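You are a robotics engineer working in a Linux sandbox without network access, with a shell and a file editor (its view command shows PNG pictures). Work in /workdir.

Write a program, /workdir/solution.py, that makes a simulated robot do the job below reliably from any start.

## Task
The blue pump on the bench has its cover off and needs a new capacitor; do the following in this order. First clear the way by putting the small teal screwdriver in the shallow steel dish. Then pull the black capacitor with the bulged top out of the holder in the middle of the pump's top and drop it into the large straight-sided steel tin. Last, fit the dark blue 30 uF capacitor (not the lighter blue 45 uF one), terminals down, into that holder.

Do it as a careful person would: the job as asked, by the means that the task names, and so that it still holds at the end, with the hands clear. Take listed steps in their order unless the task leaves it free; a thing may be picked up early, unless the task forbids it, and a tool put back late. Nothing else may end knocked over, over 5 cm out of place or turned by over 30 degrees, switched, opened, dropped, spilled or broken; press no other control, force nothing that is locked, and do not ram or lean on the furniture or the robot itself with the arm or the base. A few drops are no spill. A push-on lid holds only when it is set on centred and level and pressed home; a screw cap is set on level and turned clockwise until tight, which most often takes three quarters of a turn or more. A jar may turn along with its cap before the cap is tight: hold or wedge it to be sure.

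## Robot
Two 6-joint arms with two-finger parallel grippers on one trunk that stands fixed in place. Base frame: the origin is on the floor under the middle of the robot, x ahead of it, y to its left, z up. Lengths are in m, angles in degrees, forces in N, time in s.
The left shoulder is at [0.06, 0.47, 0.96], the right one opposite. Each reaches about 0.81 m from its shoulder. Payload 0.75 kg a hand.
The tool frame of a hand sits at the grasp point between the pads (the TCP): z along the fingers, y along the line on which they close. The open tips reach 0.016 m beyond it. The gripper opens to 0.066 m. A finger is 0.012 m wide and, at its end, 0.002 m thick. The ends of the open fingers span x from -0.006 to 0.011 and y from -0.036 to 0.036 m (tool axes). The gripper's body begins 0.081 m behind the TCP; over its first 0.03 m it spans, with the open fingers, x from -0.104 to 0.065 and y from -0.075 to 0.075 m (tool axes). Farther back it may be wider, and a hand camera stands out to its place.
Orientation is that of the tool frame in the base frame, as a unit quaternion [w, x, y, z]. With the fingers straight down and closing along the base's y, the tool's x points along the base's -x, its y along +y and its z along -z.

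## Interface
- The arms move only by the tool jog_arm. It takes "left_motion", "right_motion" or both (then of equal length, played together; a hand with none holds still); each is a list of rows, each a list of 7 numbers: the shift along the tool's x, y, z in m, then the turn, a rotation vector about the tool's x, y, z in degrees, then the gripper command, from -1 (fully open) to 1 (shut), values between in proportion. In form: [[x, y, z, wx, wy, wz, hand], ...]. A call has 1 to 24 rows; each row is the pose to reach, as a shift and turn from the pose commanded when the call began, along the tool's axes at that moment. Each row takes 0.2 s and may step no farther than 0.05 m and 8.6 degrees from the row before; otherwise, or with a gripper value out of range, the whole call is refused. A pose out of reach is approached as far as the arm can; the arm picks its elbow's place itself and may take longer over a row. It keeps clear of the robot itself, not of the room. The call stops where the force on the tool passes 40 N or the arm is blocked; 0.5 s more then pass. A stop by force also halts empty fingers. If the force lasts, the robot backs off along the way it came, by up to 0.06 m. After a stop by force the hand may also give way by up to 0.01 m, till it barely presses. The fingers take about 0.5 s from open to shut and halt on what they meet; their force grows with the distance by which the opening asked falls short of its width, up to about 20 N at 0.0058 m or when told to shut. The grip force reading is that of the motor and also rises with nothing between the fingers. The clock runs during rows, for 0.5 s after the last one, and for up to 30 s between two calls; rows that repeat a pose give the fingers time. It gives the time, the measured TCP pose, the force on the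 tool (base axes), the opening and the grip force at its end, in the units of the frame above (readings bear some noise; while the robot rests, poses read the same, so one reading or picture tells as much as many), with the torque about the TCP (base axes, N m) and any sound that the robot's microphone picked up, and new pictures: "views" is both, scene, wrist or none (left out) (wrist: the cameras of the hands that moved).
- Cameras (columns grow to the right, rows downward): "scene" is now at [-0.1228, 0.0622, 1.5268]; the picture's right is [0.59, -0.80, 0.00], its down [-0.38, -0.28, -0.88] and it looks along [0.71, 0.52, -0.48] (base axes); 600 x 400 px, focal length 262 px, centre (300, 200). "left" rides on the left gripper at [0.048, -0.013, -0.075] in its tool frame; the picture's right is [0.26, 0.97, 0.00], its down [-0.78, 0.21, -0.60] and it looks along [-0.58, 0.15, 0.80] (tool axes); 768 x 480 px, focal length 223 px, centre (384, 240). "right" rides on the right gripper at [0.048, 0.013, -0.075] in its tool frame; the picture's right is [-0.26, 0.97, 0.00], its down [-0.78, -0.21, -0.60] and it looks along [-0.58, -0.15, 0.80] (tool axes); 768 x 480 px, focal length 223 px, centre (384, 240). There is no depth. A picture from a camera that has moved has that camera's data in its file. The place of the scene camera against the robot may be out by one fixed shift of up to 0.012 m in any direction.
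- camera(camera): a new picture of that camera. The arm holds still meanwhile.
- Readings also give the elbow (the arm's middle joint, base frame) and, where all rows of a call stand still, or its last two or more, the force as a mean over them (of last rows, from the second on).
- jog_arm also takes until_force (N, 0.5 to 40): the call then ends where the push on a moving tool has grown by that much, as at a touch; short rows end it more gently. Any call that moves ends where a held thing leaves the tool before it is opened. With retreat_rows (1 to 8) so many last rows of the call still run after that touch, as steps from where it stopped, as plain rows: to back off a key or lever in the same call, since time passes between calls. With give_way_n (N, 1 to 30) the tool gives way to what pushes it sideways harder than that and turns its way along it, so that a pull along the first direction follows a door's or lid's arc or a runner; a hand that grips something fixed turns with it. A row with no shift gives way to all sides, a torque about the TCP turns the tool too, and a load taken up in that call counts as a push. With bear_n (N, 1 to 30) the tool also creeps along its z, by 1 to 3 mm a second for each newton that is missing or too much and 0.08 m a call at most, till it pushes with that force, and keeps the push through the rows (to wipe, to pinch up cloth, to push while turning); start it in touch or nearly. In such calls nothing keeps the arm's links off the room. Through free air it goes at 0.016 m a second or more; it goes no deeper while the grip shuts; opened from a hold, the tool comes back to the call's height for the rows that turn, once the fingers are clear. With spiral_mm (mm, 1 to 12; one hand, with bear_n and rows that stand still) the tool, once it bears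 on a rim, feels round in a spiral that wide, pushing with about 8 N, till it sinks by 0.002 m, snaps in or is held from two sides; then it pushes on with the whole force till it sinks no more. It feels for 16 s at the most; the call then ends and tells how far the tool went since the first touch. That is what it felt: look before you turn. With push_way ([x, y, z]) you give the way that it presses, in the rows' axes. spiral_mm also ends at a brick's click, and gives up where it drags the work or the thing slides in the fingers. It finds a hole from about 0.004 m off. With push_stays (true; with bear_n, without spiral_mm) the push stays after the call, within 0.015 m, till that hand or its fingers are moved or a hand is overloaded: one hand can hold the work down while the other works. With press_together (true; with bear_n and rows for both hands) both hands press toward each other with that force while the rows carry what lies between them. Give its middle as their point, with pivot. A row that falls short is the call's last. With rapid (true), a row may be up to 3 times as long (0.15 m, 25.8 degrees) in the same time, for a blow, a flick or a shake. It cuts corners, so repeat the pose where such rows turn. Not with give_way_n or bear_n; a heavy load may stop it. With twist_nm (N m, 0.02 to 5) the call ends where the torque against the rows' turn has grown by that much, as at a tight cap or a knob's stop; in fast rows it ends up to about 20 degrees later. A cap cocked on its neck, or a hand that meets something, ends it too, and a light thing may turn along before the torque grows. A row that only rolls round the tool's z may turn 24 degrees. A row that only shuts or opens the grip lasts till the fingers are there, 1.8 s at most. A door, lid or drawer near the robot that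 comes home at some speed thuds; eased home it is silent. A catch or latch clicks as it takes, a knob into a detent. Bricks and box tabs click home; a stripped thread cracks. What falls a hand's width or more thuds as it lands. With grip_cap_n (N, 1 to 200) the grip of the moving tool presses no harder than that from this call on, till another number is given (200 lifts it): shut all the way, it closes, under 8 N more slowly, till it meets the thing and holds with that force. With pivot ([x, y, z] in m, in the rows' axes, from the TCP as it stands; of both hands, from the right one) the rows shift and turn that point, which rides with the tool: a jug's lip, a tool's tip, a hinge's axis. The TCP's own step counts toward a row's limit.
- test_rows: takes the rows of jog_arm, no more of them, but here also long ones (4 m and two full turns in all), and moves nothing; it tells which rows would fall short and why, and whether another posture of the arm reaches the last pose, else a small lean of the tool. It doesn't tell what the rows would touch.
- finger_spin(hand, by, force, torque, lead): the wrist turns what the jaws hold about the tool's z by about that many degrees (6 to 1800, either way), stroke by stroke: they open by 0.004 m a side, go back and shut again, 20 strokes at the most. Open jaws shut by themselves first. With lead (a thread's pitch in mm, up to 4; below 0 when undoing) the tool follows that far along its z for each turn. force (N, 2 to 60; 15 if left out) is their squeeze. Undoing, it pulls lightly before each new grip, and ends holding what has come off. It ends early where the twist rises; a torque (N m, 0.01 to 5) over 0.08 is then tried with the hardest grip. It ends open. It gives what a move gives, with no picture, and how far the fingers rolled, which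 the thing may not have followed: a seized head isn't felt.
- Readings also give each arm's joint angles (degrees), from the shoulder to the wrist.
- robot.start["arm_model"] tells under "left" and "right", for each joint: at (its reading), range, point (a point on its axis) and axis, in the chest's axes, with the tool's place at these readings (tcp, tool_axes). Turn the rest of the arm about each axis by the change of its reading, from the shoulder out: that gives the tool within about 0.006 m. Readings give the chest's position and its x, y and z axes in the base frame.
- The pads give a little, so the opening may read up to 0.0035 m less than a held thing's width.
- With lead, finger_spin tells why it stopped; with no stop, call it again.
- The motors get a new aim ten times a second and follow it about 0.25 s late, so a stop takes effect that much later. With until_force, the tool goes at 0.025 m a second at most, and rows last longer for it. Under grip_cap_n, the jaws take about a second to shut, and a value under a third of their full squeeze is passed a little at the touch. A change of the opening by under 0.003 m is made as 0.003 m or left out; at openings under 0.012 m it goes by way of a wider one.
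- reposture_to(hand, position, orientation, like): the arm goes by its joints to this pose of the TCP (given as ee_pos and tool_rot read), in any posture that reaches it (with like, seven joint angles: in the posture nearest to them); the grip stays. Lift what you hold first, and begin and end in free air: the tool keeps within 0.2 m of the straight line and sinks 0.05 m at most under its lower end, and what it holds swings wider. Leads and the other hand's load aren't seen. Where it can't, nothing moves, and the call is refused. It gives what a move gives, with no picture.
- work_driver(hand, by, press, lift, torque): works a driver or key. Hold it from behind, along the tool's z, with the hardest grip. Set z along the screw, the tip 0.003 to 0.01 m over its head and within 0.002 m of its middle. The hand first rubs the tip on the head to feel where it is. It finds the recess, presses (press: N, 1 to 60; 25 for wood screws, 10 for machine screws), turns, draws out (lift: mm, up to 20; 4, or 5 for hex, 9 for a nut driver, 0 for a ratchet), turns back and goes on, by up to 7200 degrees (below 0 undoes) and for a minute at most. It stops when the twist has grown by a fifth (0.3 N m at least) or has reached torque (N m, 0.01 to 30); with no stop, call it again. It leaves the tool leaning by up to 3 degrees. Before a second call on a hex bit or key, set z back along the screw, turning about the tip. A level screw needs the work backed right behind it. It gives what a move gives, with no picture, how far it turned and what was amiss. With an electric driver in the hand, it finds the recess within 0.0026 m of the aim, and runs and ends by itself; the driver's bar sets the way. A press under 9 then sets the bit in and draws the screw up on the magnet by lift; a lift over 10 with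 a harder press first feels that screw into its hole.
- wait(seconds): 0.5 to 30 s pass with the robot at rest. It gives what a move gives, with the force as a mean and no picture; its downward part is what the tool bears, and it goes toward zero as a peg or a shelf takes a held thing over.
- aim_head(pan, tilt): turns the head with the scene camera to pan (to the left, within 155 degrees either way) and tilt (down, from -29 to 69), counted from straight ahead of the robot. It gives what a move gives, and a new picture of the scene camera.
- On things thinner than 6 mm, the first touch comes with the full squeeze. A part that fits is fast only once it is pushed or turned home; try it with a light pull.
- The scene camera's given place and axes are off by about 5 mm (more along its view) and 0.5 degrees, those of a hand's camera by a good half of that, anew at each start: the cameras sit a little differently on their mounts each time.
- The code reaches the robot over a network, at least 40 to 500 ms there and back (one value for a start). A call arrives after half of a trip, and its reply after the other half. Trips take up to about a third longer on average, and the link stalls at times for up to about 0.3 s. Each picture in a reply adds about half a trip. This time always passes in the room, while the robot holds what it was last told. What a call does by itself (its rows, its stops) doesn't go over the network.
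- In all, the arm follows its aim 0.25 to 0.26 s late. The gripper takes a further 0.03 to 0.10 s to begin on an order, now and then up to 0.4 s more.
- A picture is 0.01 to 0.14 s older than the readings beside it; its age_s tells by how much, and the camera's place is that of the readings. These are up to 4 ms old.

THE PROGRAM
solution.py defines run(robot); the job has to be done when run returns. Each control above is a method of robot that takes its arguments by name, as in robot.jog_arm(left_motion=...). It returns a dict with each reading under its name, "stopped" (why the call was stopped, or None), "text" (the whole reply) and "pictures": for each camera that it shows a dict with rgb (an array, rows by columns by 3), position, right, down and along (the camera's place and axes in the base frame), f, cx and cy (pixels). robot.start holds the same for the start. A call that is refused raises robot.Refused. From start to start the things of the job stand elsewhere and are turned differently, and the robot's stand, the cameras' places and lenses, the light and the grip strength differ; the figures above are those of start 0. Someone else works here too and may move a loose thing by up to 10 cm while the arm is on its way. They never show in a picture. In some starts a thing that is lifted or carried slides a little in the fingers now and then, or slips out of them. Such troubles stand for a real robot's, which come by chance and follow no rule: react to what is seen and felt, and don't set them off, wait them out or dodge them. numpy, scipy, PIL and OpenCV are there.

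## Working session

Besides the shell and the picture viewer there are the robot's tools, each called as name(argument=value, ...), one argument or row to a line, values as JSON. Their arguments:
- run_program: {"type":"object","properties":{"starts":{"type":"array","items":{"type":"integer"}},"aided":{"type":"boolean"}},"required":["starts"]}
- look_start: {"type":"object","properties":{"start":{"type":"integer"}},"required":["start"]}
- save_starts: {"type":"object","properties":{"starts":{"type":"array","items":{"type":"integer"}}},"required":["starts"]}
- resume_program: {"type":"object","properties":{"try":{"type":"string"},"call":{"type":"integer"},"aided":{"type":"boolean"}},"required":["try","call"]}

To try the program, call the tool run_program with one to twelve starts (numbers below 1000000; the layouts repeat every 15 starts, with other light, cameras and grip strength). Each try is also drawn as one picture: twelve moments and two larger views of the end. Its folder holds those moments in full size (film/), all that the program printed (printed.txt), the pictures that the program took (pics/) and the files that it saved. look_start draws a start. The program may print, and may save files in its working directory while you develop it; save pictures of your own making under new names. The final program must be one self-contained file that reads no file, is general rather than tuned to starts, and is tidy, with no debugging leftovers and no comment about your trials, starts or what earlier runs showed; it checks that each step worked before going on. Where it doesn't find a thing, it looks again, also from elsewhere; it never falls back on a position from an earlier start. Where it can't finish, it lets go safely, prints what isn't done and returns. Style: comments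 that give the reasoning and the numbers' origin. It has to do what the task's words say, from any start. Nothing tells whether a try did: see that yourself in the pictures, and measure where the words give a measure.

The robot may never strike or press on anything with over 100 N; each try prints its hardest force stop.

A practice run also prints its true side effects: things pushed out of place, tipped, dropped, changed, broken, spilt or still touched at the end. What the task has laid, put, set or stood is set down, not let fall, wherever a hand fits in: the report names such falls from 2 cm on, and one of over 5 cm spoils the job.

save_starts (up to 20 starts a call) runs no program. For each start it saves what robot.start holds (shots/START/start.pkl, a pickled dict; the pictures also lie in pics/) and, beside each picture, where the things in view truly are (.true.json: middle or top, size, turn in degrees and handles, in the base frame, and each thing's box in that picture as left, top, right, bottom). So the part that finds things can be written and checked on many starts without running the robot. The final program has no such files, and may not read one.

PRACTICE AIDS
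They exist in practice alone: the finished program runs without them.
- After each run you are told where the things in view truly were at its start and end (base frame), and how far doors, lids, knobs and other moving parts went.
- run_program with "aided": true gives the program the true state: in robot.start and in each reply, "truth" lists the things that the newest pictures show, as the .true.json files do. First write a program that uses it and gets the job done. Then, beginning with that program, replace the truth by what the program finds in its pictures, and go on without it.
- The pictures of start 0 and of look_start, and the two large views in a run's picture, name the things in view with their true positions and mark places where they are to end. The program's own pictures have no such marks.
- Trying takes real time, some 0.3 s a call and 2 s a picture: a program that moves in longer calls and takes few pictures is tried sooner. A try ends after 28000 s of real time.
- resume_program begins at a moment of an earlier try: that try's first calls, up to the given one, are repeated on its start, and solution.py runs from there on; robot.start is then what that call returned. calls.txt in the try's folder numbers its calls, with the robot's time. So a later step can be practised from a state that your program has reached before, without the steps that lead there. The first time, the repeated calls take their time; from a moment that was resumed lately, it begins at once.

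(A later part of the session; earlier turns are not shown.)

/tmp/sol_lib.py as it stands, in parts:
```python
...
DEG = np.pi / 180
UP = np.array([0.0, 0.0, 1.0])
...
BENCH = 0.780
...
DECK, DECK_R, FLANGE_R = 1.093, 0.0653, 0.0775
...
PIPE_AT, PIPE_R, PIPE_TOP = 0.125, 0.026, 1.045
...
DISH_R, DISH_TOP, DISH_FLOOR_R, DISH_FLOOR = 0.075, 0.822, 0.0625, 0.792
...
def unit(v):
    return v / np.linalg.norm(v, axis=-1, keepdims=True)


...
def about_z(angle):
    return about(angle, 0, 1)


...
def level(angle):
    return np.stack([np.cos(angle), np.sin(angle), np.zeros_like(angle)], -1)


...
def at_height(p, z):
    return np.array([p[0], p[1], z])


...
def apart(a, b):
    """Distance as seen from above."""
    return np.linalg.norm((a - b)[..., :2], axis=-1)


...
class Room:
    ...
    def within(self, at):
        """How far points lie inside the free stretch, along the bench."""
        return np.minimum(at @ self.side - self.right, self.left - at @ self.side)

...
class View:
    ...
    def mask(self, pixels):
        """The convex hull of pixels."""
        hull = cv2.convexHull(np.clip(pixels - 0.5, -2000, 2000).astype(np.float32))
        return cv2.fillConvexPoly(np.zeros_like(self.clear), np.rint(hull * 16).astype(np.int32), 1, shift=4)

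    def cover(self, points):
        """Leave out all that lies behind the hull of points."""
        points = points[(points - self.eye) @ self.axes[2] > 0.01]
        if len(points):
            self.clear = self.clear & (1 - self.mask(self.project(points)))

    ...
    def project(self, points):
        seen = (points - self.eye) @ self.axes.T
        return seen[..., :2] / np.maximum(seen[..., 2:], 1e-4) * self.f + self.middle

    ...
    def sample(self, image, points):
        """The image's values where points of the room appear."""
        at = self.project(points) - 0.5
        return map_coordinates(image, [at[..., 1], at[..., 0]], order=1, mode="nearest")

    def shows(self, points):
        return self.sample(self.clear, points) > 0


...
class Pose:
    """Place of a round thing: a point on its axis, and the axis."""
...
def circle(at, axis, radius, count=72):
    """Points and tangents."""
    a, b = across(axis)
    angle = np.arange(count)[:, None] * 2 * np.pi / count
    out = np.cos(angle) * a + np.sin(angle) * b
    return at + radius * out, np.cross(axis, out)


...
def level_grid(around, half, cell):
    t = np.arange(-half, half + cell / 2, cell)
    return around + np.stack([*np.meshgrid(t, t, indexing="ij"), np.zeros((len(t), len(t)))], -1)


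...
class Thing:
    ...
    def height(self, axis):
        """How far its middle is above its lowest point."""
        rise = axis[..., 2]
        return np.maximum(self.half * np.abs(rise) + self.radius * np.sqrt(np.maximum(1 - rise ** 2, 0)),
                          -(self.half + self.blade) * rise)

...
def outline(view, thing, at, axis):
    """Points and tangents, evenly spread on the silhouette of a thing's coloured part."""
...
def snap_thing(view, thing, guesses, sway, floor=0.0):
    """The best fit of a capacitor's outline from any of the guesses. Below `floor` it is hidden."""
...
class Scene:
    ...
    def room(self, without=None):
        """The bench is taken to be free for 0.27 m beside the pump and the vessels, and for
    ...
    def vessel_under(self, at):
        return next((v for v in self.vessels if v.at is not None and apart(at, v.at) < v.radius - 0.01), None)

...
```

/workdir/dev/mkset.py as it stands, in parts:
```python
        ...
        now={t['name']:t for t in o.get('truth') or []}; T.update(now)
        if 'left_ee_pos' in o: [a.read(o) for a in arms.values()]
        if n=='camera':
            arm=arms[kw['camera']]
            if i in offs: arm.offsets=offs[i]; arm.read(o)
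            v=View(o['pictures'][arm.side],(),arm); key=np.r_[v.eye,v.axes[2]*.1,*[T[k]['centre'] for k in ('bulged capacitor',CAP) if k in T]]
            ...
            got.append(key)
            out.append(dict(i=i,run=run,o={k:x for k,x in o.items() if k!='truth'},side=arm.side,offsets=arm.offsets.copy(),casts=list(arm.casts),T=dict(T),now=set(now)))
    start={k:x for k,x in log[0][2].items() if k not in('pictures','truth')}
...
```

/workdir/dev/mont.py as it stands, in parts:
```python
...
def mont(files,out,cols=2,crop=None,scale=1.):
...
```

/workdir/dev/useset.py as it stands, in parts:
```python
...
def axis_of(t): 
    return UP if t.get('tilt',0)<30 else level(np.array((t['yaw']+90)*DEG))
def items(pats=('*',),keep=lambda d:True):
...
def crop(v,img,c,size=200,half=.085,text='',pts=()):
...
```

```bash
cd /workdir && sed -i "s/if i in offs: arm.offsets=offs\[i\]; arm.read(o)/if i in offs: arm.offsets=offs[i]; arm.read(last)/; s/if 'left_ee_pos' in o: \[a.read(o) for a in arms.values()\]/if 'left_ee_pos' in o: last=o; [a.read(o) for a in arms.values()]/; s/o={k:x for k,x in o.items() if k!='truth'}/o={k:x for k,x in {**last,**o}.items() if k!='truth'}/" dev/mkset.py && python3 -m dev.mkset 026_start0 026_start1 026_start3 026_start6 026_start12 026_start10 025_start6 025_start7 025_start10 025_start13; du -sh sets
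cat > dev/t43.py <<'EOF'
from dev.useset import *
ims=[]
def fallen(d): t=d['T'][OLD]; return OLD in d['now'] and t['centre'][2]<.87 and d['o'][d['side']+'_gripper_width']>.05
n=0
for job,v,d in items(keep=fallen):
    t=d['T'][OLD]; c=np.array(t['centre']); dist=np.linalg.norm(c-v.eye)
    if dist>.42 or not v.shows(c[None])[0]: continue
    n+=1
    if n%3: continue
    k=int(.007*v.f/dist)|1; op=cv2.morphologyEx(v.light,cv2.MORPH_OPEN,cv2.getStructuringElement(cv2.MORPH_ELLIPSE,(k+2,k+2)))
    ref=np.percentile(v.light[v.clear>0],65)
    ims+=[crop(v,v.rgb,c,150,text=v.tag,pts=[(outline(v,job.old,c,axis_of(t))[0][::3],(255,0,0))]),crop(v,128+v.red*1000,c,150),crop(v,200+(op-ref)*130,c,150)]
mont(ims,'/workdir/pics/m.png',cols=9)
EOF
python3 -m dev.t43
```

```text
026_start0 25
026_start1 53
026_start3 18
026_start6 32
026_start12 28
026_start10 29
025_start6 15
025_start7 43
025_start10 22
025_start13 24
306M	sets
```

View /workdir/pics/m.png

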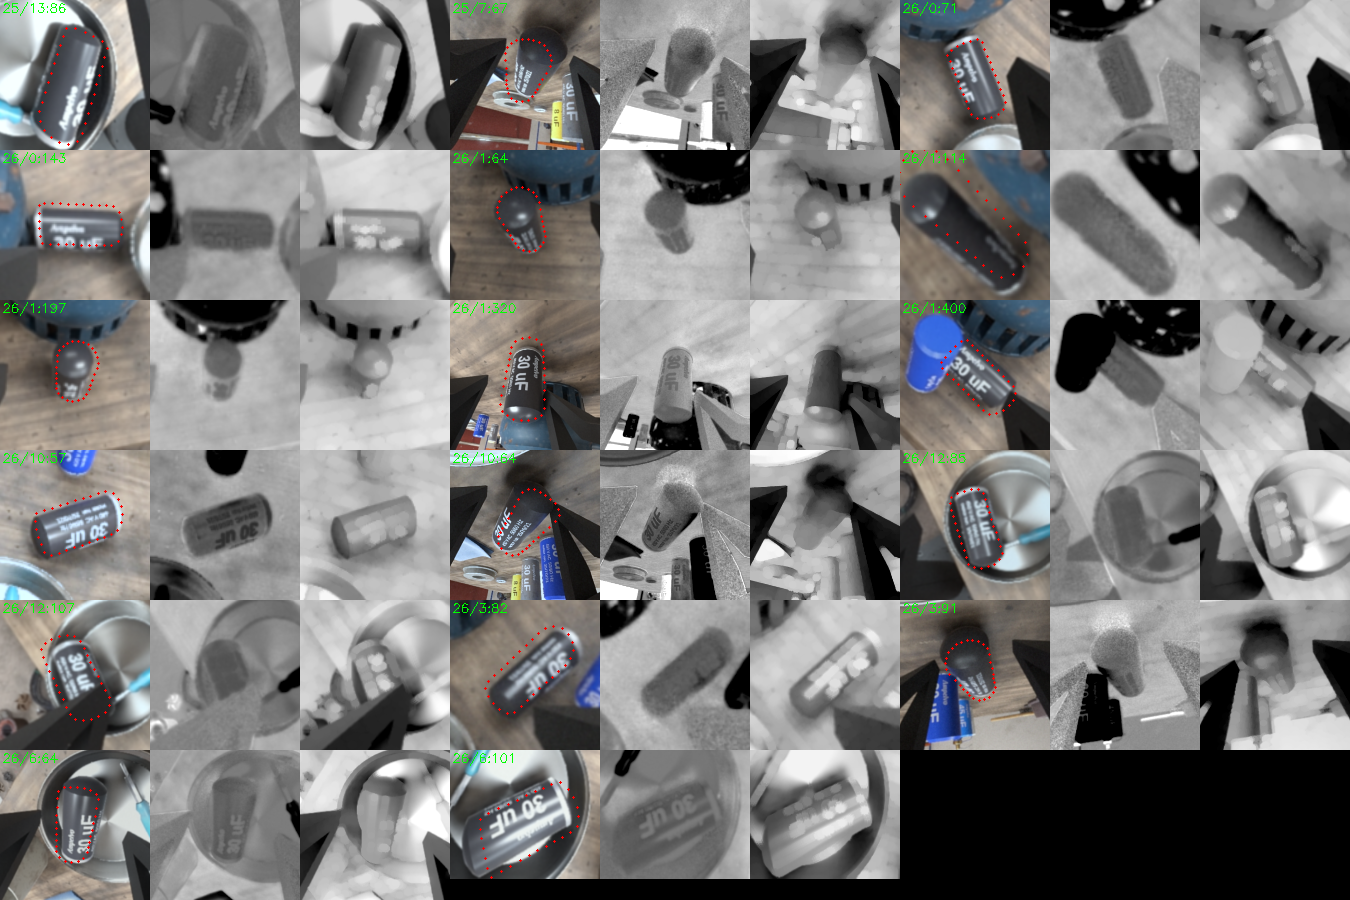

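```bash
cd /workdir && cat > dev/t44.py <<'EOF'
from dev.useset import *
ims=[]
def fallen(d): t=d['T'][OLD]; return OLD in d['now'] and t['centre'][2]<.87 and d['o'][d['side']+'_gripper_width']>.05
n=0
for job,v,d in items(keep=fallen):
    t=d['T'][OLD]; c=np.array(t['centre']); dist=np.linalg.norm(c-v.eye)
    if dist>.42 or not v.shows(c[None])[0] or job.vessel_under(c) is None: continue
    n+=1
    if n%2: continue
    r,g,b=cv2.GaussianBlur(v.rgb,(0,0),1).transpose(2,0,1); tot=r+g+b+30
    ims+=[crop(v,v.rgb,c,170,text=v.tag),crop(v,128+(b-r)/tot*2000,c,170),crop(v,128+(b-g)/tot*3000,c,170),crop(v,128+(b+r-2*g)/tot*3000,c,170)]
mont(ims,'/workdir/pics/m.png',cols=8)
EOF
python3 -m dev.t44
```

```text
(no output)
```

View /workdir/pics/m.png

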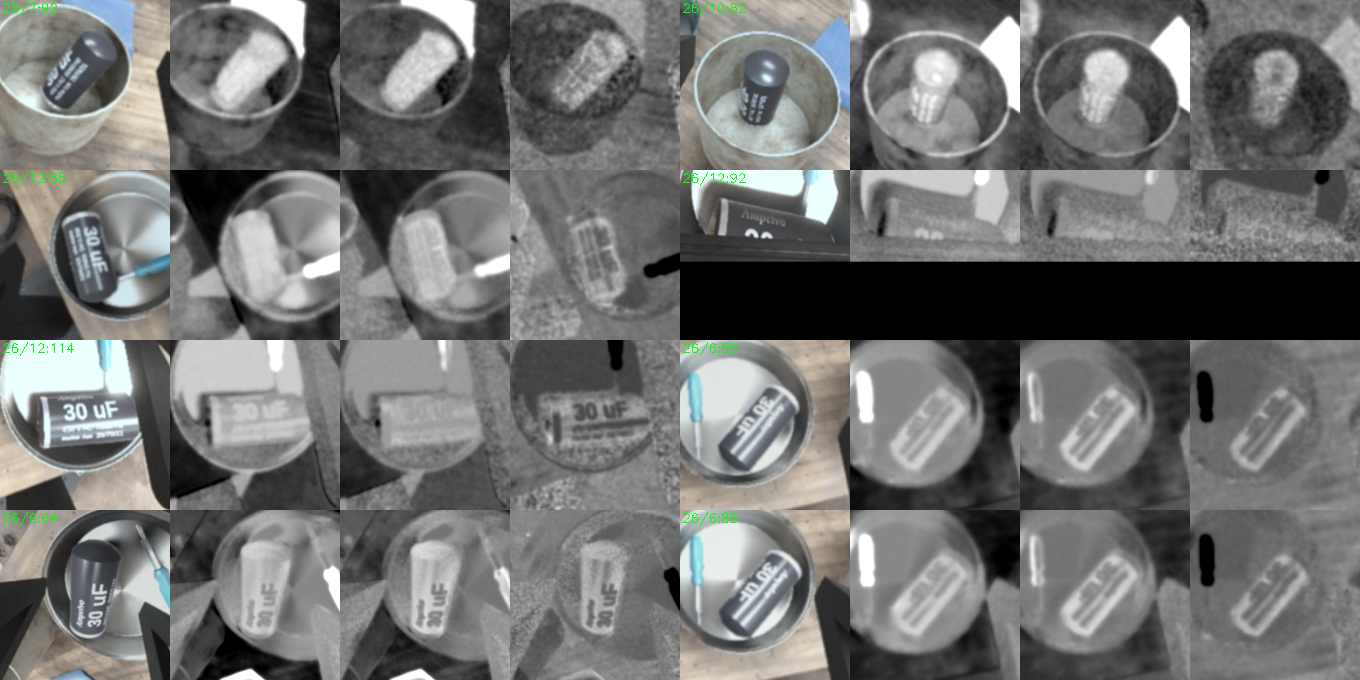

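```bash
cd /workdir && cat > dev/t45.py <<'EOF'
from dev.useset import *
import time
K=float(os.environ.get('K',.012)); CON=float(os.environ.get('CON',.015))
def feat(v):
    r,g,b=cv2.GaussianBlur(v.rgb,(0,0),.8).transpose(2,0,1); v.tone=(b-g)/(r+g+b+30)
    v.slate=np.maximum(-np.maximum(.025-v.tone,v.tone-.045).clip(0),-.05)-K*v.light
def fallen(d): t=d['T'][OLD]; return OLD in d['now'] and t['centre'][2]<.87 and d['o'][d['side']+'_gripper_width']>.05
if __name__=='__main__':
  ims=[]
  for job,v,d in items(keep=fallen):
    t=d['T'][OLD]; c=np.array(t['centre']); dist=np.linalg.norm(c-v.eye); th=job.old
    if dist>.45 or not v.shows(c[None])[0] or job.vessel_under(c) is job.tin: continue
    feat(v); th.image,th.contrast='slate',CON
    p=snap_thing(v,th,[Pose(c+s,w*axis_of(t)) for s in level_grid(np.zeros(3),.01,.01).reshape(-1,3) for w in (1,-1) if w>0 or t['tilt']>30],2*DEG)
    pts=outline(v,th,p.at,p.axis)[0]; m=v.mask(v.project(p.at+.85*(pts-p.at)))&v.clear>0
    ref=np.percentile(v.light[v.clear>0],65)
    print(v.tag,'d%.2f'%dist,'dish'*bool(job.vessel_under(c)),'fit %.2f'%p.fit,'err',np.round((p.at-c)*1e3).astype(int),'seen %.2f'%v.shows(pts).mean(),'tone',np.round(np.percentile(v.tone[m],(10,50,90))*1e3).astype(int),'light',np.round(np.percentile(v.light[m],(15,50))-ref,2))
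    ims.append(crop(v,v.rgb,c,150,text='%s %.2f'%(v.tag,p.fit),pts=[(pts[::3],(255,0,0))]))
  mont(ims,'/workdir/pics/m.png',cols=9)
EOF
python3 -m dev.t45
```

```text
25/10:67 d0.25  fit 0.84 err [-6 -9  2] seen 0.59 tone [21 27 37] light [-0.98 -0.65]
25/10:71 d0.19  fit 0.89 err [-2 -8 -3] seen 0.18 tone [16 28 40] light [-1.33 -1.15]
25/13:86 d0.27 dish fit 0.60 err [-8 10 -4] seen 1.00 tone [14 27 32] light [-1.04 -0.78]
25/7:63 d0.23  fit 0.73 err [-10  11  -3] seen 1.00 tone [20 28 37] light [-0.68 -0.48]
25/7:65 d0.17  fit 0.67 err [-9 12 -4] seen 1.00 tone [17 29 39] light [-0.81 -0.47]
25/7:67 d0.13  fit 0.57 err [-4  8 -4] seen 1.00 tone [13 24 41] light [-0.97 -0.52]
26/0:71 d0.28  fit 0.89 err [-2  0 -1] seen 0.87 tone [19 23 27] light [-0.61 -0.36]
26/0:120 d0.29  fit 0.96 err [-3 -4  0] seen 0.87 tone [17 25 30] light [-0.58 -0.5 ]
26/0:126 d0.38  fit 0.84 err [  1 -27   9] seen 0.30 tone [ 9 21 27] light [-0.37 -0.07]
26/0:141 d0.45  fit 0.96 err [ 7 -4 -9] seen 1.00 tone [18 22 26] light [-0.44 -0.15]
26/0:143 d0.40  fit 0.89 err [-4 -3 -2] seen 1.00 tone [18 22 27] light [-0.51 -0.22]
26/0:148 d0.22  fit 0.74 err [-4  4 -2] seen 1.00 tone [16 21 25] light [-0.77 -0.57]
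26/1:53 d0.26  fit 0.60 err [ 6 -1 -9] seen 1.00 tone [-7 14 26] light [-0.83 -0.47]
26/1:64 d0.24  fit 0.63 err [-1  3 -3] seen 1.00 tone [ 7 17 28] light [-0.65 -0.51]
26/1:81 d0.24  fit 0.74 err [-1  3 -3] seen 1.00 tone [ 4 15 25] light [-0.67 -0.56]
26/1:106 d0.23  fit 0.99 err [ 6  1 -8] seen 1.00 tone [11 16 29] light [-0.76 -0.63]
26/1:114 d0.41  fit 0.95 err [-15  15 -18] seen 1.00 tone [14 20 26] light [-1.13 -0.85]
26/1:119 d0.18  fit 0.71 err [-5  2 -6] seen 1.00 tone [ 1 12 20] light [-0.94 -0.74]
26/1:154 d0.19  fit 0.86 err [ -2   1 -10] seen 1.00 tone [ 7 15 23] light [-1.06 -0.94]
26/1:197 d0.36  fit 0.68 err [  8   2 -15] seen 1.00 tone [-4 14 25] light [-0.64 -0.39]
26/1:199 d0.42  fit 0.74 err [  1  -3 -20] seen 1.00 tone [-15  11  22] light [-1.08 -0.63]
26/1:316 d0.23  fit 0.71 err [ 9 -4 -1] seen 1.00 tone [-14  -2  20] light [-1.24 -0.96]
26/1:320 d0.11  fit 0.47 err [12 -6 -1] seen 0.93 tone [-7  9 19] light [-1.14 -0.87]
26/1:353 d0.40  fit 0.97 err [-22  17 -13] seen 1.00 tone [18 25 33] light [-1.36 -0.87]
26/1:355 d0.37  fit 0.81 err [-19  12 -10] seen 1.00 tone [17 25 35] light [-1.44 -0.89]
26/1:400 d0.28  fit 0.69 err [ 1 -9  6] seen 0.74 tone [11 19 29] light [-0.63 -0.22]
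26/1:403 d0.21  fit 0.64 err [ 13 -25  -1] seen 0.62 tone [10 18 31] light [-0.59 -0.16]
26/1:405 d0.17  fit 0.51 err [ 12 -13   0] seen 0.53 tone [ 15  65 281] light [-0.66 -0.02]
26/10:57 d0.32  fit 0.99 err [ 6 -3  1] seen 1.00 tone [25 33 41] light [-0.55 -0.24]
26/10:60 d0.23  fit 0.85 err [-8 -9  5] seen 1.00 tone [26 34 46] light [-0.64 -0.34]
26/10:62 d0.16  fit 0.79 err [  4 -11  -2] seen 1.00 tone [21 32 41] light [-0.63 -0.41]
26/10:64 d0.12  fit 0.76 err [  3 -11  -1] seen 0.97 tone [16 30 38] light [-0.99 -0.66]
26/12:85 d0.26 dish fit 0.37 err [ 2 -6  8] seen 1.00 tone [15 20 24] light [-0.56 -0.2 ]
26/12:90 d0.25 dish fit 0.31 err [-2  6 12] seen 1.00 tone [-2 11 16] light [-0.94 -0.16]
26/12:92 d0.22 dish fit 0.23 err [-12  28  -1] seen 0.36 tone [-7 -2  3] light [-1.2  -1.09]
26/12:107 d0.28 dish fit 0.61 err [ 11 -45  32] seen 0.53 tone [ 3 18 24] light [-0.91 -0.24]
26/12:114 d0.25 dish fit 0.28 err [-5 -7 10] seen 0.84 tone [-3 11 16] light [-0.98 -0.19]
26/12:116 d0.22 dish fit 0.31 err [ -8 -10 -17] seen 0.79 tone [ 8 12 17] light [-0.85 -0.36]
26/3:82 d0.30  fit 0.97 err [ 9 -5 -4] seen 0.86 tone [17 22 33] light [-0.61 -0.  ]
26/3:85 d0.22  fit 0.87 err [-10  -1  -8] seen 1.00 tone [14 20 30] light [-0.88 -0.57]
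26/3:89 d0.17  fit 0.71 err [-4  0 -3] seen 1.00 tone [ 9 18 32] light [-0.98 -0.71]
26/3:91 d0.13  fit 0.52 err [-1  0 -3] seen 1.00 tone [ 7 15 32] light [-1.04 -0.74]
26/6:58 d0.26 dish fit 0.92 err [ 2  4 -9] seen 1.00 tone [ 3 11 26] light [-0.34  0.04]
26/6:61 d0.23 dish fit 0.72 err [ 6  2 -4] seen 1.00 tone [ 4 21 26] light [-0.6  -0.25]
26/6:64 d0.16 dish fit 0.58 err [ 4  4 -1] seen 1.00 tone [ 4 20 26] light [-0.68 -0.29]
26/6:66 d0.13 dish fit 0.39 err [ 5  4 -1] seen 1.00 tone [ 6 16 25] light [-0.94 -0.68]
26/6:88 d0.26 dish fit 0.87 err [ 5  1 -7] seen 1.00 tone [ 3 13 27] light [-0.35  0.01]
26/6:101 d0.22 dish fit 0.62 err [ 2  4 -5] seen 1.00 tone [ 1 19 27] light [-0.61 -0.17]
```

View /workdir/pics/m.png

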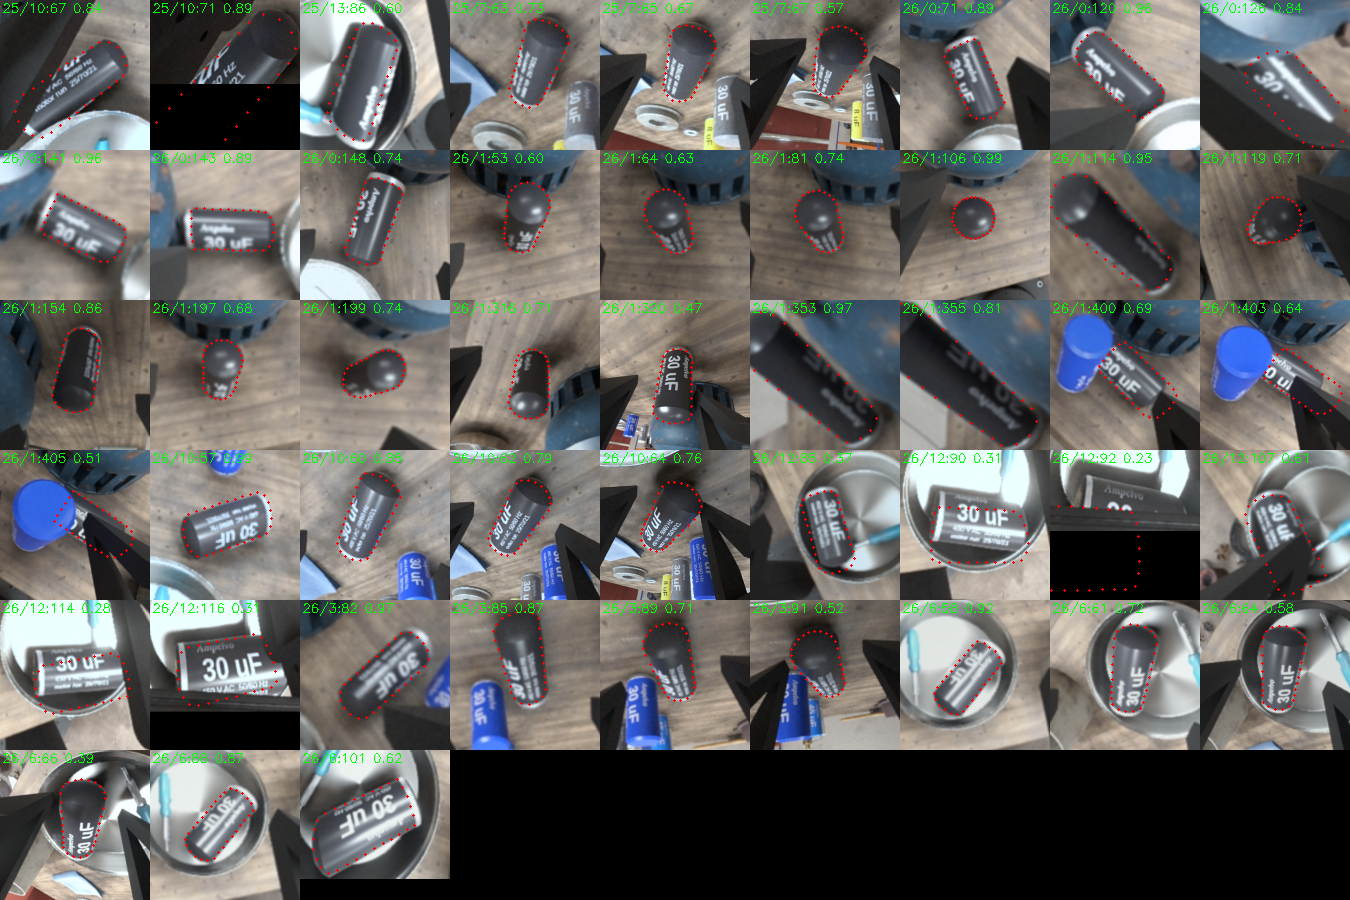

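```bash
cd /workdir && cat > dev/t46.py <<'EOF'
from dev.useset import *
import time
K=float(os.environ.get('K',.012)); LO=float(os.environ.get('LO',.035))
def feat(v):
    r,g,b=v.rgb.transpose(2,0,1); v.tone=cv2.GaussianBlur((b-g)/(r+g+b+30),(0,0),1)
    ref=np.percentile(v.light[v.clear>0],65)
    v.slate=(1-np.clip(np.maximum(.025-v.tone,v.tone-.045)+K*np.maximum(v.light-ref+.3,0),0,LO)/LO).astype(np.float32)
def score(view,thing,at,axis):
    sight=unit(at-view.eye); side=unit(np.cross(axis,sight)); fore=np.cross(sight,side); r=thing.radius
    img=view.slate; w=view.clear.astype(np.float32)
    def mean(pts):
        pts=np.array(pts); s=view.sample(w,pts); return (view.sample(img,pts)*s).sum(0),s.sum(0),len(pts)
    T=np.linspace(-.85,.85,5)*thing.half
    end=(thing.half*axis+(r*np.abs((sight*axis).sum(-1,keepdims=True)))*fore)
    a,n,N=mean([at+t*axis+s*r*side for t in T for s in (-.8,0,.8)]+[at+k*(end-.006*fore) for k in (1,-1)])
    b,m,M=mean([at+t*axis+s*r*side for t in T for s in (-1.25,1.25)]+[at+k*(end+.007*fore)+s*r*side for k in (1,-1) for s in (-.5,.5)])
    return (a/np.maximum(n,.75*N)-b/np.maximum(m,1))*(m>.5*M)
def vote(view,thing,around,half,ok):
    grid=level_grid(around,half,.004).reshape(-1,3)
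    grid=grid[(view.sample(view.slate*view.clear,grid+.03*UP)>.5)&ok(grid)]
    axes=np.array([UP,*level(np.arange(18)*10*DEG)])
    at=grid+thing.height(axes)[:,None,None]*UP
    S=np.array([score(view,thing,p,a) for p,a in zip(at,axes)])
    out=[]
    for _ in range(4):
        if not S.size: break
        k,j=np.unravel_index(S.argmax(),S.shape); out.append(Pose(at[k,j],axes[k],S[k,j])); S[:,apart(grid,grid[j])<.04]=-1
    return out
def fallen(d): t=d['T'][OLD]; return t['centre'][2]<.87 and d['o'][d['side']+'_gripper_width']>.05
if __name__=='__main__':
  ims=[]; fims=[]
  for job,v,d in items(keep=fallen):
    t=d['T'][OLD]; c=np.array(t['centre']); dist=np.linalg.norm(c-v.eye); th=job.old; room=job.room()
    pipe = job.deck + level(job.yaw + np.pi / 2) * PIPE_AT
    for at, radius, top in ((job.deck, FLANGE_R, DECK), (pipe, PIPE_R, PIPE_TOP)):
        v.cover(np.vstack([circle(at_height(at, z), UP, radius)[0] for z in (BENCH + 0.06, top)]))
    feat(v); t0=time.process_time()
    onb=lambda g:(room.within(g)>0)&(g@room.back>room.front-.04)&(g@room.back<job.deck@room.back+.15)&(apart(g,job.dish.at)>.08)&(apart(g,job.tin.at)>.075)&(apart(g,job.deck)>.09)&(np.linalg.norm(g-v.eye,axis=-1)<.5)
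    P=vote(v,th,at_height(v.eye,BENCH),.5,onb)+vote(v,th,at_height(job.dish.at,DISH_FLOOR),.05,lambda g:(apart(g,job.dish.at)<.048)&(np.linalg.norm(g-v.eye,axis=-1)<.5))
    P.sort(key=lambda p:-p.fit); good=[p for p in P if apart(p.at,c)<.035]; bad=[p for p in P if apart(p.at,c)>.05]
    vis=dist<.45 and v.shows(outline(v,th,c,axis_of(t))[0]).mean()>.55 and job.vessel_under(c) is not job.tin
    if vis and good:
        p=good[0]; ims.append(crop(v,v.rgb,c,125,text='%s %.2f'%(v.tag,p.fit),pts=[(outline(v,th,p.at,p.axis)[0][::4],(255,0,0))]))
    elif vis: print('missed',v.tag)
    if bad and bad[0].fit>.35:
        p=bad[0]; fims.append((p.fit,crop(v,v.rgb,p.at,125,text='%s %.2f'%(v.tag,p.fit),pts=[(outline(v,th,p.at,p.axis)[0][::4],(255,255,0))])))
  print(len(fims),time.process_time()-t0)
  mont(ims+[f[1] for f in sorted(fims,key=lambda f:-f[0])[:33]],'/workdir/pics/m.png',cols=11)
EOF
python3 -m dev.t46
```

```text
Traceback (most recent call last):
  File "/workdir/dev/t46.py", line 41, in <module>
    vis=dist<.45 and v.shows(outline(v,th,c,axis_of(t))[0]).mean()>.55 and job.vessel_under(c) is not job.tin
                             ~~~~~~~^^^^^^^^^^^^^^^^^^^
  File "/tmp/sol_lib.py", line 824, in outline
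    start, end = points[corners[index.astype(int)]], points[after[index.astype(int)]]
                        ~~~~~~~^^^^^^^^^^^^^^^^^^^
IndexError: index 1 is out of bounds for axis 0 with size 1
```

```bash
cd /workdir && python3 - <<'EOF'
from dev.ed import sub
sub('50','lengths = np.linalg.norm(pixels[after] - pixels[corners], axis=1)','lengths = np.linalg.norm(pixels[after] - pixels[corners], axis=1) + 1e-3')
EOF
python3 -m dev.t46
```

```text
missed 26/1:316
missed 26/1:405
68 0.1336666649999998
```

View /workdir/pics/m.png

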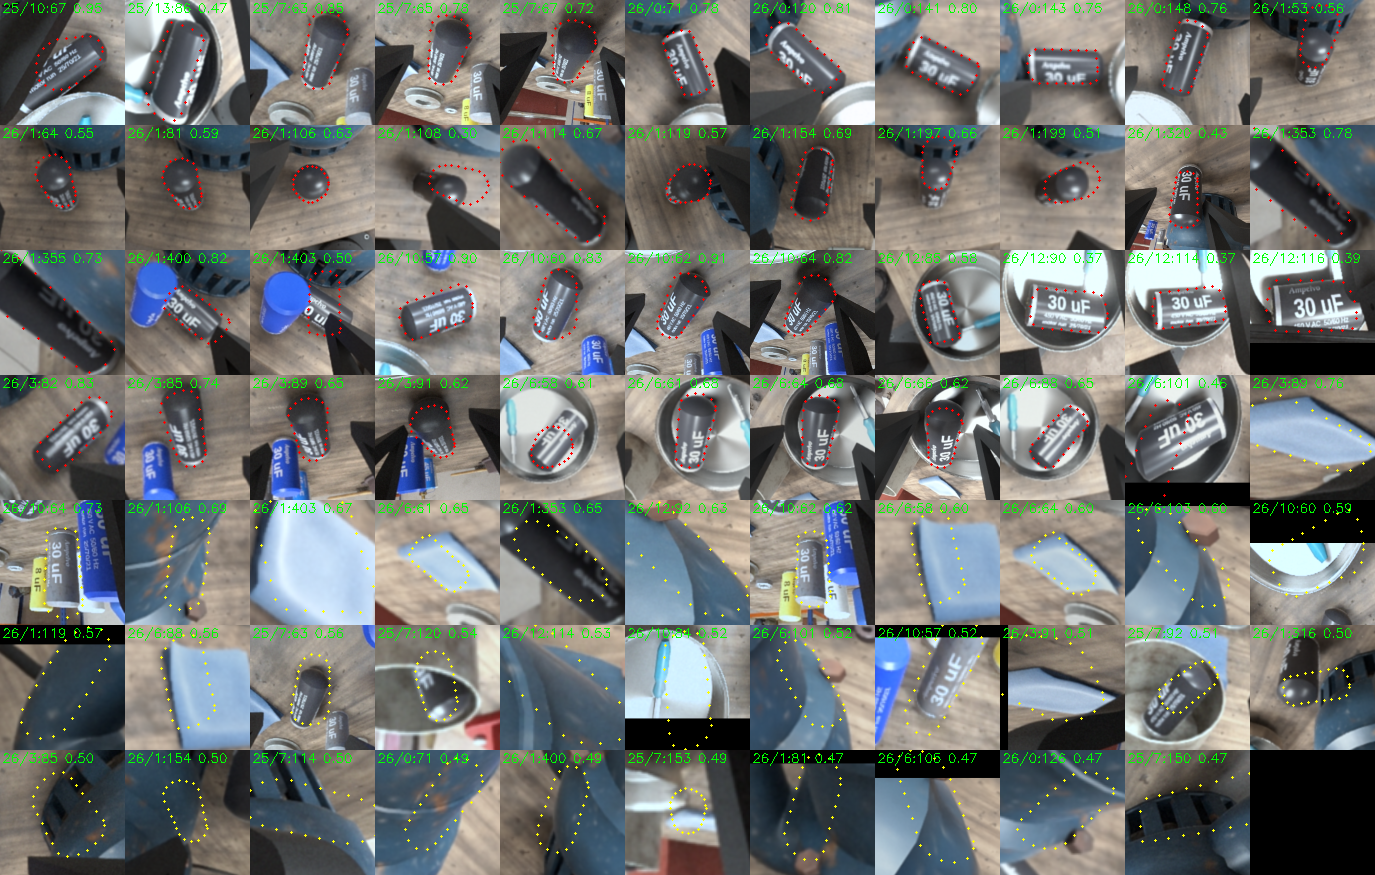

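```bash
cd /workdir && cat > dev/t47.py <<'EOF'
from dev.useset import *
import dev.t46 as T6
from dev.t46 import vote,score,fallen
def feat(v,K,LO,W,C):
    r,g,b=v.rgb.transpose(2,0,1); tot=r+g+b+30; v.tone=cv2.GaussianBlur((b-g)/tot,(0,0),1); te=cv2.GaussianBlur(v.teal,(0,0),1)
    ref=np.percentile(v.light[v.clear>0],65)
    v.slate=(1-np.clip(np.hypot(np.maximum(np.maximum(C-v.tone,v.tone-.045),0),W*np.maximum(te,0))+K*np.maximum(v.light-ref+.3,0),0,LO)/LO).astype(np.float32)
VAR=eval(sys.argv[1]); res={k:[] for k in VAR}; fal={k:[] for k in VAR}
for job,v,d in items(keep=fallen):
    t=d['T'][OLD]; c=np.array(t['centre']); dist=np.linalg.norm(c-v.eye); th=job.old; room=job.room()
    pipe = job.deck + level(job.yaw + np.pi / 2) * PIPE_AT
    for at, radius, top in ((job.deck, FLANGE_R, DECK), (pipe, PIPE_R, PIPE_TOP)):
        v.cover(np.vstack([circle(at_height(at, z), UP, radius)[0] for z in (BENCH + 0.06, top)]))
    onb=lambda g:(room.within(g)>0)&(g@room.back>room.front-.04)&(g@room.back<job.deck@room.back+.15)&(apart(g,job.dish.at)>.08)&(apart(g,job.tin.at)>.075)&(apart(g,job.deck)>.09)&(np.linalg.norm(g-v.eye,axis=-1)<.45)
    vis=dist<.42 and v.shows(outline(v,th,c,axis_of(t))[0]).mean()>.7 and job.vessel_under(c) is not job.tin
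    for var in VAR:
        feat(v,*var[:4]); th.image,th.contrast='slate',var[4]
        P=vote(v,th,at_height(v.eye,BENCH),.45,onb)+vote(v,th,at_height(job.dish.at,DISH_FLOOR),.05,lambda g:(apart(g,job.dish.at)<.048)&(np.linalg.norm(g-v.eye,axis=-1)<.45))
        P.sort(key=lambda p:-p.fit); good=[p for p in P if apart(p.at,c)<.04]; bad=[p for p in P if apart(p.at,c)>.09]
        def sn(p): return snap_thing(v,th,[Pose(p.at,w*p.axis) for w in (1,-1)[:1+p.lies]],2*DEG).fit
        if vis:
            p=good[0] if good else Pose(c+1,UP); ang=np.arccos(min(abs(p.axis@axis_of(t)),1))/DEG
            res[var].append((v.tag,p.fit,apart(p.at,c)*1e3,ang,sn(p)))
        if bad: fal[var].append((bad[0].fit,sn(bad[0]),v.tag))
for var in VAR:
    R=res[var]; ok=[r for r in R if r[2]<20 and r[3]<15]
    print(var,'ok %d/%d'%(len(ok),len(R)),'true',np.percentile([r[1] for r in ok],(0,10,25,50)),'snap',np.percentile([r[4] for r in ok],(0,10,25,50)))
    print('   wrong',' '.join('%s(%.2f %d %d %.2f)'%r for r in R if r not in ok))
    print('   false',' '.join('%.2f/%.2f %s'%f for f in sorted(fal[var])[::-1][:8]))
EOF
python3 -m dev.t47 "[(.012,.035,1,.025,.3),(.012,.05,1.5,.025,.25),(.02,.05,1.5,.02,.25),(.006,.045,1.5,.025,.25),(.02,.06,2,.025,.2)]"
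```

```text
(0.012, 0.035, 1, 0.025, 0.3) ok 29/39 true [0.21 0.41 0.48 0.51] snap [0.37 0.54 0.63 0.72]
   wrong 25/13:86(0.27 16 28 0.26) 26/1:199(0.00 1414 0 0.00) 26/1:316(0.00 1414 0 0.00) 26/1:320(0.39 21 0 0.40) 26/10:57(0.34 23 2 0.72) 26/12:85(0.31 25 3 0.32) 26/12:114(0.32 30 90 0.32) 26/3:82(0.40 33 90 0.32) 26/6:58(0.39 35 90 0.48) 26/6:101(0.30 34 50 0.20)
   false 0.41/0.48 26/10:64 0.39/0.65 26/10:62 0.35/0.64 26/6:105 0.35/0.27 26/12:85 0.35/0.91 26/0:120 0.33/0.59 26/10:57 0.33/0.40 26/6:88 0.32/0.63 26/6:103
(0.012, 0.05, 1.5, 0.025, 0.25) ok 25/39 true [0.26 0.32 0.43 0.51] snap [0.31 0.52 0.65 0.71]
   wrong 25/13:86(0.18 21 28 0.31) 26/1:199(0.00 1414 0 0.00) 26/1:316(0.31 36 90 0.50) 26/1:353(0.59 35 90 0.75) 26/10:57(0.29 23 2 0.62) 26/10:60(0.26 37 88 0.30) 26/10:62(0.32 35 17 0.16) 26/12:90(0.25 27 43 0.34) 26/12:114(0.28 28 43 0.24) 26/3:82(0.30 30 90 0.40) 26/6:61(0.30 24 0 0.38) 26/6:64(0.32 27 0 0.35) 26/6:66(0.34 33 90 0.11) 26/6:101(0.21 33 50 0.18)
   false 0.48/0.70 26/10:62 0.48/0.72 26/10:64 0.44/0.99 26/0:120 0.37/0.19 26/10:87 0.35/0.64 26/10:60 0.35/0.94 26/6:105 0.35/0.30 26/10:89 0.35/0.27 25/13:89
(0.02, 0.05, 1.5, 0.02, 0.25) ok 24/39 true [0.29 0.33 0.42 0.51] snap [0.34 0.42 0.63 0.78]
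   wrong 25/13:86(0.19 16 28 0.22) 26/1:199(0.00 1414 0 0.00) 26/1:316(0.00 1414 0 0.00) 26/10:57(0.27 35 88 0.29) 26/10:60(0.25 37 88 0.29) 26/10:62(0.27 22 41 0.29) 26/10:64(0.38 37 89 0.22) 26/12:90(0.28 28 26 0.26) 26/12:114(0.31 27 90 0.28) 26/3:82(0.29 24 29 0.48) 26/6:58(0.27 29 0 0.46) 26/6:64(0.31 20 59 0.19) 26/6:66(0.36 33 29 0.21) 26/6:88(0.23 29 0 0.38) 26/6:101(0.22 26 0 0.24)
   false 0.49/0.68 26/10:62 0.48/0.47 26/10:64 0.45/1.00 26/0:120 0.43/0.19 26/10:87 0.41/0.08 26/10:89 0.39/0.69 25/7:150 0.38/0.58 26/12:90 0.37/0.20 26/1:119
(0.006, 0.045, 1.5, 0.025, 0.25) ok 25/39 true [0.23 0.29 0.4  0.51] snap [0.33 0.46 0.55 0.7 ]
   wrong 25/13:86(0.20 21 28 0.31) 26/0:120(0.39 10 21 0.29) 26/0:143(0.29 26 1 0.76) 26/1:199(0.00 1414 0 0.00) 26/1:316(0.00 1414 0 0.00) 26/1:353(0.59 35 90 0.75) 26/10:57(0.29 35 88 0.31) 26/10:60(0.28 37 88 0.30) 26/10:62(0.32 35 17 0.20) 26/12:114(0.28 30 90 0.33) 26/3:82(0.40 33 90 0.38) 26/6:58(0.23 18 71 0.16) 26/6:66(0.37 33 90 0.16) 26/6:101(0.18 33 50 0.19)
   false 0.45/0.70 26/10:62 0.44/0.98 26/0:120 0.43/0.52 26/10:64 0.35/0.94 26/6:105 0.34/0.66 26/10:60 0.33/0.09 25/7:96 0.33/0.59 26/10:57 0.33/0.96 26/6:103
(0.02, 0.06, 2, 0.025, 0.2) ok 18/39 true [0.28 0.36 0.41 0.5 ] snap [0.39 0.48 0.66 0.75]
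   wrong 25/13:86(0.16 16 28 0.23) 26/0:71(0.26 32 1 0.66) 26/0:120(0.31 10 21 0.30) 26/0:143(0.25 31 1 0.80) 26/0:148(0.33 6 90 0.12) 26/1:199(0.00 1414 0 0.00) 26/1:316(0.00 1414 0 0.00) 26/10:57(0.00 1414 90 0.00) 26/10:60(0.23 35 11 0.24) 26/10:62(0.25 22 41 0.31) 26/10:64(0.35 37 89 0.23) 26/12:90(0.26 28 26 0.27) 26/12:114(0.28 27 90 0.31) 26/3:82(0.37 23 58 0.52) 26/3:91(0.38 29 50 0.24) 26/6:58(0.21 18 71 0.26) 26/6:61(0.26 32 90 0.28) 26/6:64(0.27 20 59 0.23) 26/6:66(0.32 33 29 0.19) 26/6:88(0.21 28 30 0.26) 26/6:101(0.19 26 0 0.24)
   false 0.46/0.68 26/10:62 0.46/0.43 26/10:64 0.41/1.00 26/0:120 0.40/0.17 26/10:87 0.39/0.07 26/10:89 0.37/0.36 25/10:69 0.36/0.63 25/7:150 0.36/0.64 26/12:90
```

```bash
cd /workdir && cat > dev/t48.py <<'EOF'
from dev.useset import *
from dev.t46 import fallen
import collections
D=collections.defaultdict(list)
for job,v,d in items(keep=fallen):
    t=d['T'][OLD]; c=np.array(t['centre']); dist=np.linalg.norm(c-v.eye); th=job.old
    r,g,b=v.rgb.transpose(2,0,1); tot=r+g+b+30; tone=cv2.GaussianBlur((b-g)/tot,(0,0),1); te=cv2.GaussianBlur(v.teal,(0,0),1); li=v.light-np.percentile(v.light[v.clear>0],65)
    def add(k,pts,sh=1):
        m=v.mask(v.project(pts))&v.clear>0
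        if m.sum()>60: D[k].append(np.c_[tone[m],te[m],li[m]][np.random.randint(m.sum(),size=60)])
    pts=outline(v,th,c,axis_of(t))[0]
    if dist<.4 and v.shows(pts).mean()>.8: add('cap',c+.5*(pts-c))
    v.cover(np.vstack([circle(at_height(job.deck, z), UP, FLANGE_R)[0] for z in (BENCH + 0.2, DECK)]))
    if np.linalg.norm(job.deck-.2*UP-v.eye)<.4 and v.eye[2]<1.1: add('pump',np.vstack([circle(at_height(job.deck,z),UP,.05)[0] for z in (.82,.9)]))
    if 'blue rag' in d['now'] and np.linalg.norm(d['T']['blue rag']['centre']-v.eye)<.45: add('rag',circle(np.array(d['T']['blue rag']['centre']),UP,.025)[0])
    if 'grey used capacitor' in d['now'] and np.linalg.norm(d['T']['grey used capacitor']['centre']-v.eye)<.45: add('grey',circle(np.array(d['T']['grey used capacitor']['centre']),UP,.008)[0])
    if job.vessel_under(c) is None and np.linalg.norm(job.dish.at-v.eye)<.4: add('dish',circle(job.dish.at,UP,.06)[0])
    if job.vessel_under(c) is None and np.linalg.norm(job.tin.at-v.eye)<.4: add('tin',circle(job.tin.at,UP,.045)[0])
    if dist<.4: add('wood',circle(at_height(job.deck+about_z(job.yaw)@[-.02,-.17,0],BENCH),UP,.02)[0])
for k,x in D.items():
    x=np.vstack(x); P=np.percentile(x,(5,25,50,75,95),axis=0)
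    print('%5s'%k,len(x)//60,'b-g',np.round(P[:,0]*1e3).astype(int),'g-r',np.round(P[:,1]*1e3).astype(int),'light',P[:,2])
EOF
python3 -m dev.t48
```

```text
 grey 34 b-g [-5  9 16 26 40] g-r [-17  -2   6  12  20] light [-0.76 -0.49 -0.2   0.05  0.25]
 dish 25 b-g [-10  -2   4  14  41] g-r [-9  5 14 24 53] light [-1.54 -0.18  0.09  0.36  0.5 ]
 wood 57 b-g [-31 -26 -19  -6  26] g-r [-31 -26 -20  -6  21] light [-1.   -0.45 -0.14  0.05  0.18]
  rag 33 b-g [  9  59  71  83 104] g-r [ 9 49 59 70 82] light [-0.44 -0.02  0.02  0.13  0.39]
  tin 18 b-g [-35 -29 -24 -18  -8] g-r [-17  -9  -5   1   9] light [-1.64 -0.5  -0.34 -0.12  0.31]
  cap 37 b-g [-1 13 19 26 38] g-r [-9  8 13 18 27] light [-1.08 -0.62 -0.3   0.03  0.34]
 pump 47 b-g [ 6 48 63 73 86] g-r [ -3  58  76  88 103] light [-0.93 -0.71 -0.53 -0.36 -0.01]
```

```bash
cd /workdir && sed -i 's/np.hypot(np.maximum(np.maximum(C-v.tone,v.tone-.045),0),W\*np.maximum(te,0))/np.max([C-v.tone,v.tone-.045,2*(te-W),0*te],0)/' dev/t47.py && python3 -m dev.t47 "[(.012,.035,.028,.025,.3),(.012,.045,.028,.025,.25),(.02,.045,.028,.02,.25),(.006,.04,.028,.025,.25),(.008,.035,.032,.02,.25)]"
```

```text
(0.012, 0.035, 0.028, 0.025, 0.3) ok 31/39 true [0.37 0.57 0.62 0.72] snap [0.41 0.56 0.7  0.76]
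   wrong 26/1:53(0.56 34 0 0.53) 26/1:197(0.65 24 0 0.56) 26/1:199(0.00 1414 0 0.00) 26/1:316(0.00 1414 0 0.00) 26/1:320(0.42 21 0 0.41) 26/1:353(0.77 20 0 0.96) 26/6:58(0.61 29 90 0.36) 26/6:101(0.46 34 50 0.28)
   false 0.60/0.90 26/10:64 0.53/0.84 26/10:62 0.48/0.57 26/0:71 0.48/0.94 26/10:57 0.47/0.77 26/10:60 0.44/0.48 26/1:106 0.43/0.46 26/6:64 0.43/0.54 26/10:87
(0.012, 0.045, 0.028, 0.025, 0.25) ok 33/39 true [0.29 0.47 0.55 0.7 ] snap [0.37 0.48 0.69 0.8 ]
   wrong 26/1:53(0.56 34 0 0.56) 26/1:197(0.66 24 0 0.55) 26/1:199(0.00 1414 0 0.00) 26/1:316(0.00 1414 0 0.00) 26/1:320(0.55 21 0 0.53) 26/6:101(0.38 33 0 0.45)
   false 0.69/0.92 26/10:64 0.60/0.86 26/10:62 0.51/0.98 26/10:57 0.50/0.78 26/10:60 0.49/0.38 26/1:106 0.49/0.57 26/6:64 0.49/0.59 26/0:71 0.47/0.49 26/6:61
(0.02, 0.045, 0.028, 0.02, 0.25) ok 33/39 true [0.32 0.52 0.65 0.72] snap [0.41 0.56 0.7  0.8 ]
   wrong 25/13:86(0.40 27 41 0.25) 26/1:199(0.00 1414 0 0.00) 26/1:316(0.36 36 90 0.54) 26/12:114(0.32 30 90 0.29) 26/6:64(0.53 36 90 0.27) 26/6:101(0.38 33 0 0.45)
   false 0.70/0.90 26/10:64 0.64/0.86 26/10:62 0.51/0.60 26/10:57 0.51/0.57 26/0:71 0.50/0.30 26/1:106 0.50/0.79 26/10:60 0.49/0.99 26/0:120 0.48/0.23 26/1:119
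(0.006, 0.04, 0.028, 0.025, 0.25) ok 32/39 true [0.34 0.52 0.6  0.73] snap [0.43 0.51 0.71 0.79]
   wrong 26/1:53(0.57 34 0 0.53) 26/1:197(0.67 24 0 0.56) 26/1:199(0.00 1414 0 0.00) 26/1:316(0.00 1414 0 0.00) 26/1:320(0.51 21 0 0.50) 26/1:353(0.73 20 0 0.93) 26/6:101(0.40 33 0 0.48)
   false 0.70/0.86 26/10:64 0.60/0.86 26/10:62 0.52/0.98 26/10:57 0.51/0.54 26/6:64 0.50/0.78 26/10:60 0.49/0.58 26/0:71 0.48/0.48 26/6:61 0.47/0.46 26/1:106
(0.008, 0.035, 0.032, 0.02, 0.25) ok 32/39 true [0.39 0.57 0.62 0.76] snap [0.5  0.54 0.71 0.79]
   wrong 26/1:53(0.62 34 0 0.53) 26/1:197(0.72 24 0 0.52) 26/1:199(0.00 1414 0 0.00) 26/1:316(0.00 1414 0 0.00) 26/1:320(0.57 24 0 0.56) 26/1:353(0.78 20 0 0.91) 26/6:101(0.43 33 0 0.55)
   false 0.75/0.90 26/10:64 0.62/0.86 26/10:62 0.56/0.49 26/6:64 0.56/0.97 26/10:57 0.54/0.49 26/6:61 0.53/0.43 26/1:106 0.52/0.80 26/3:89 0.52/0.55 26/0:71
```

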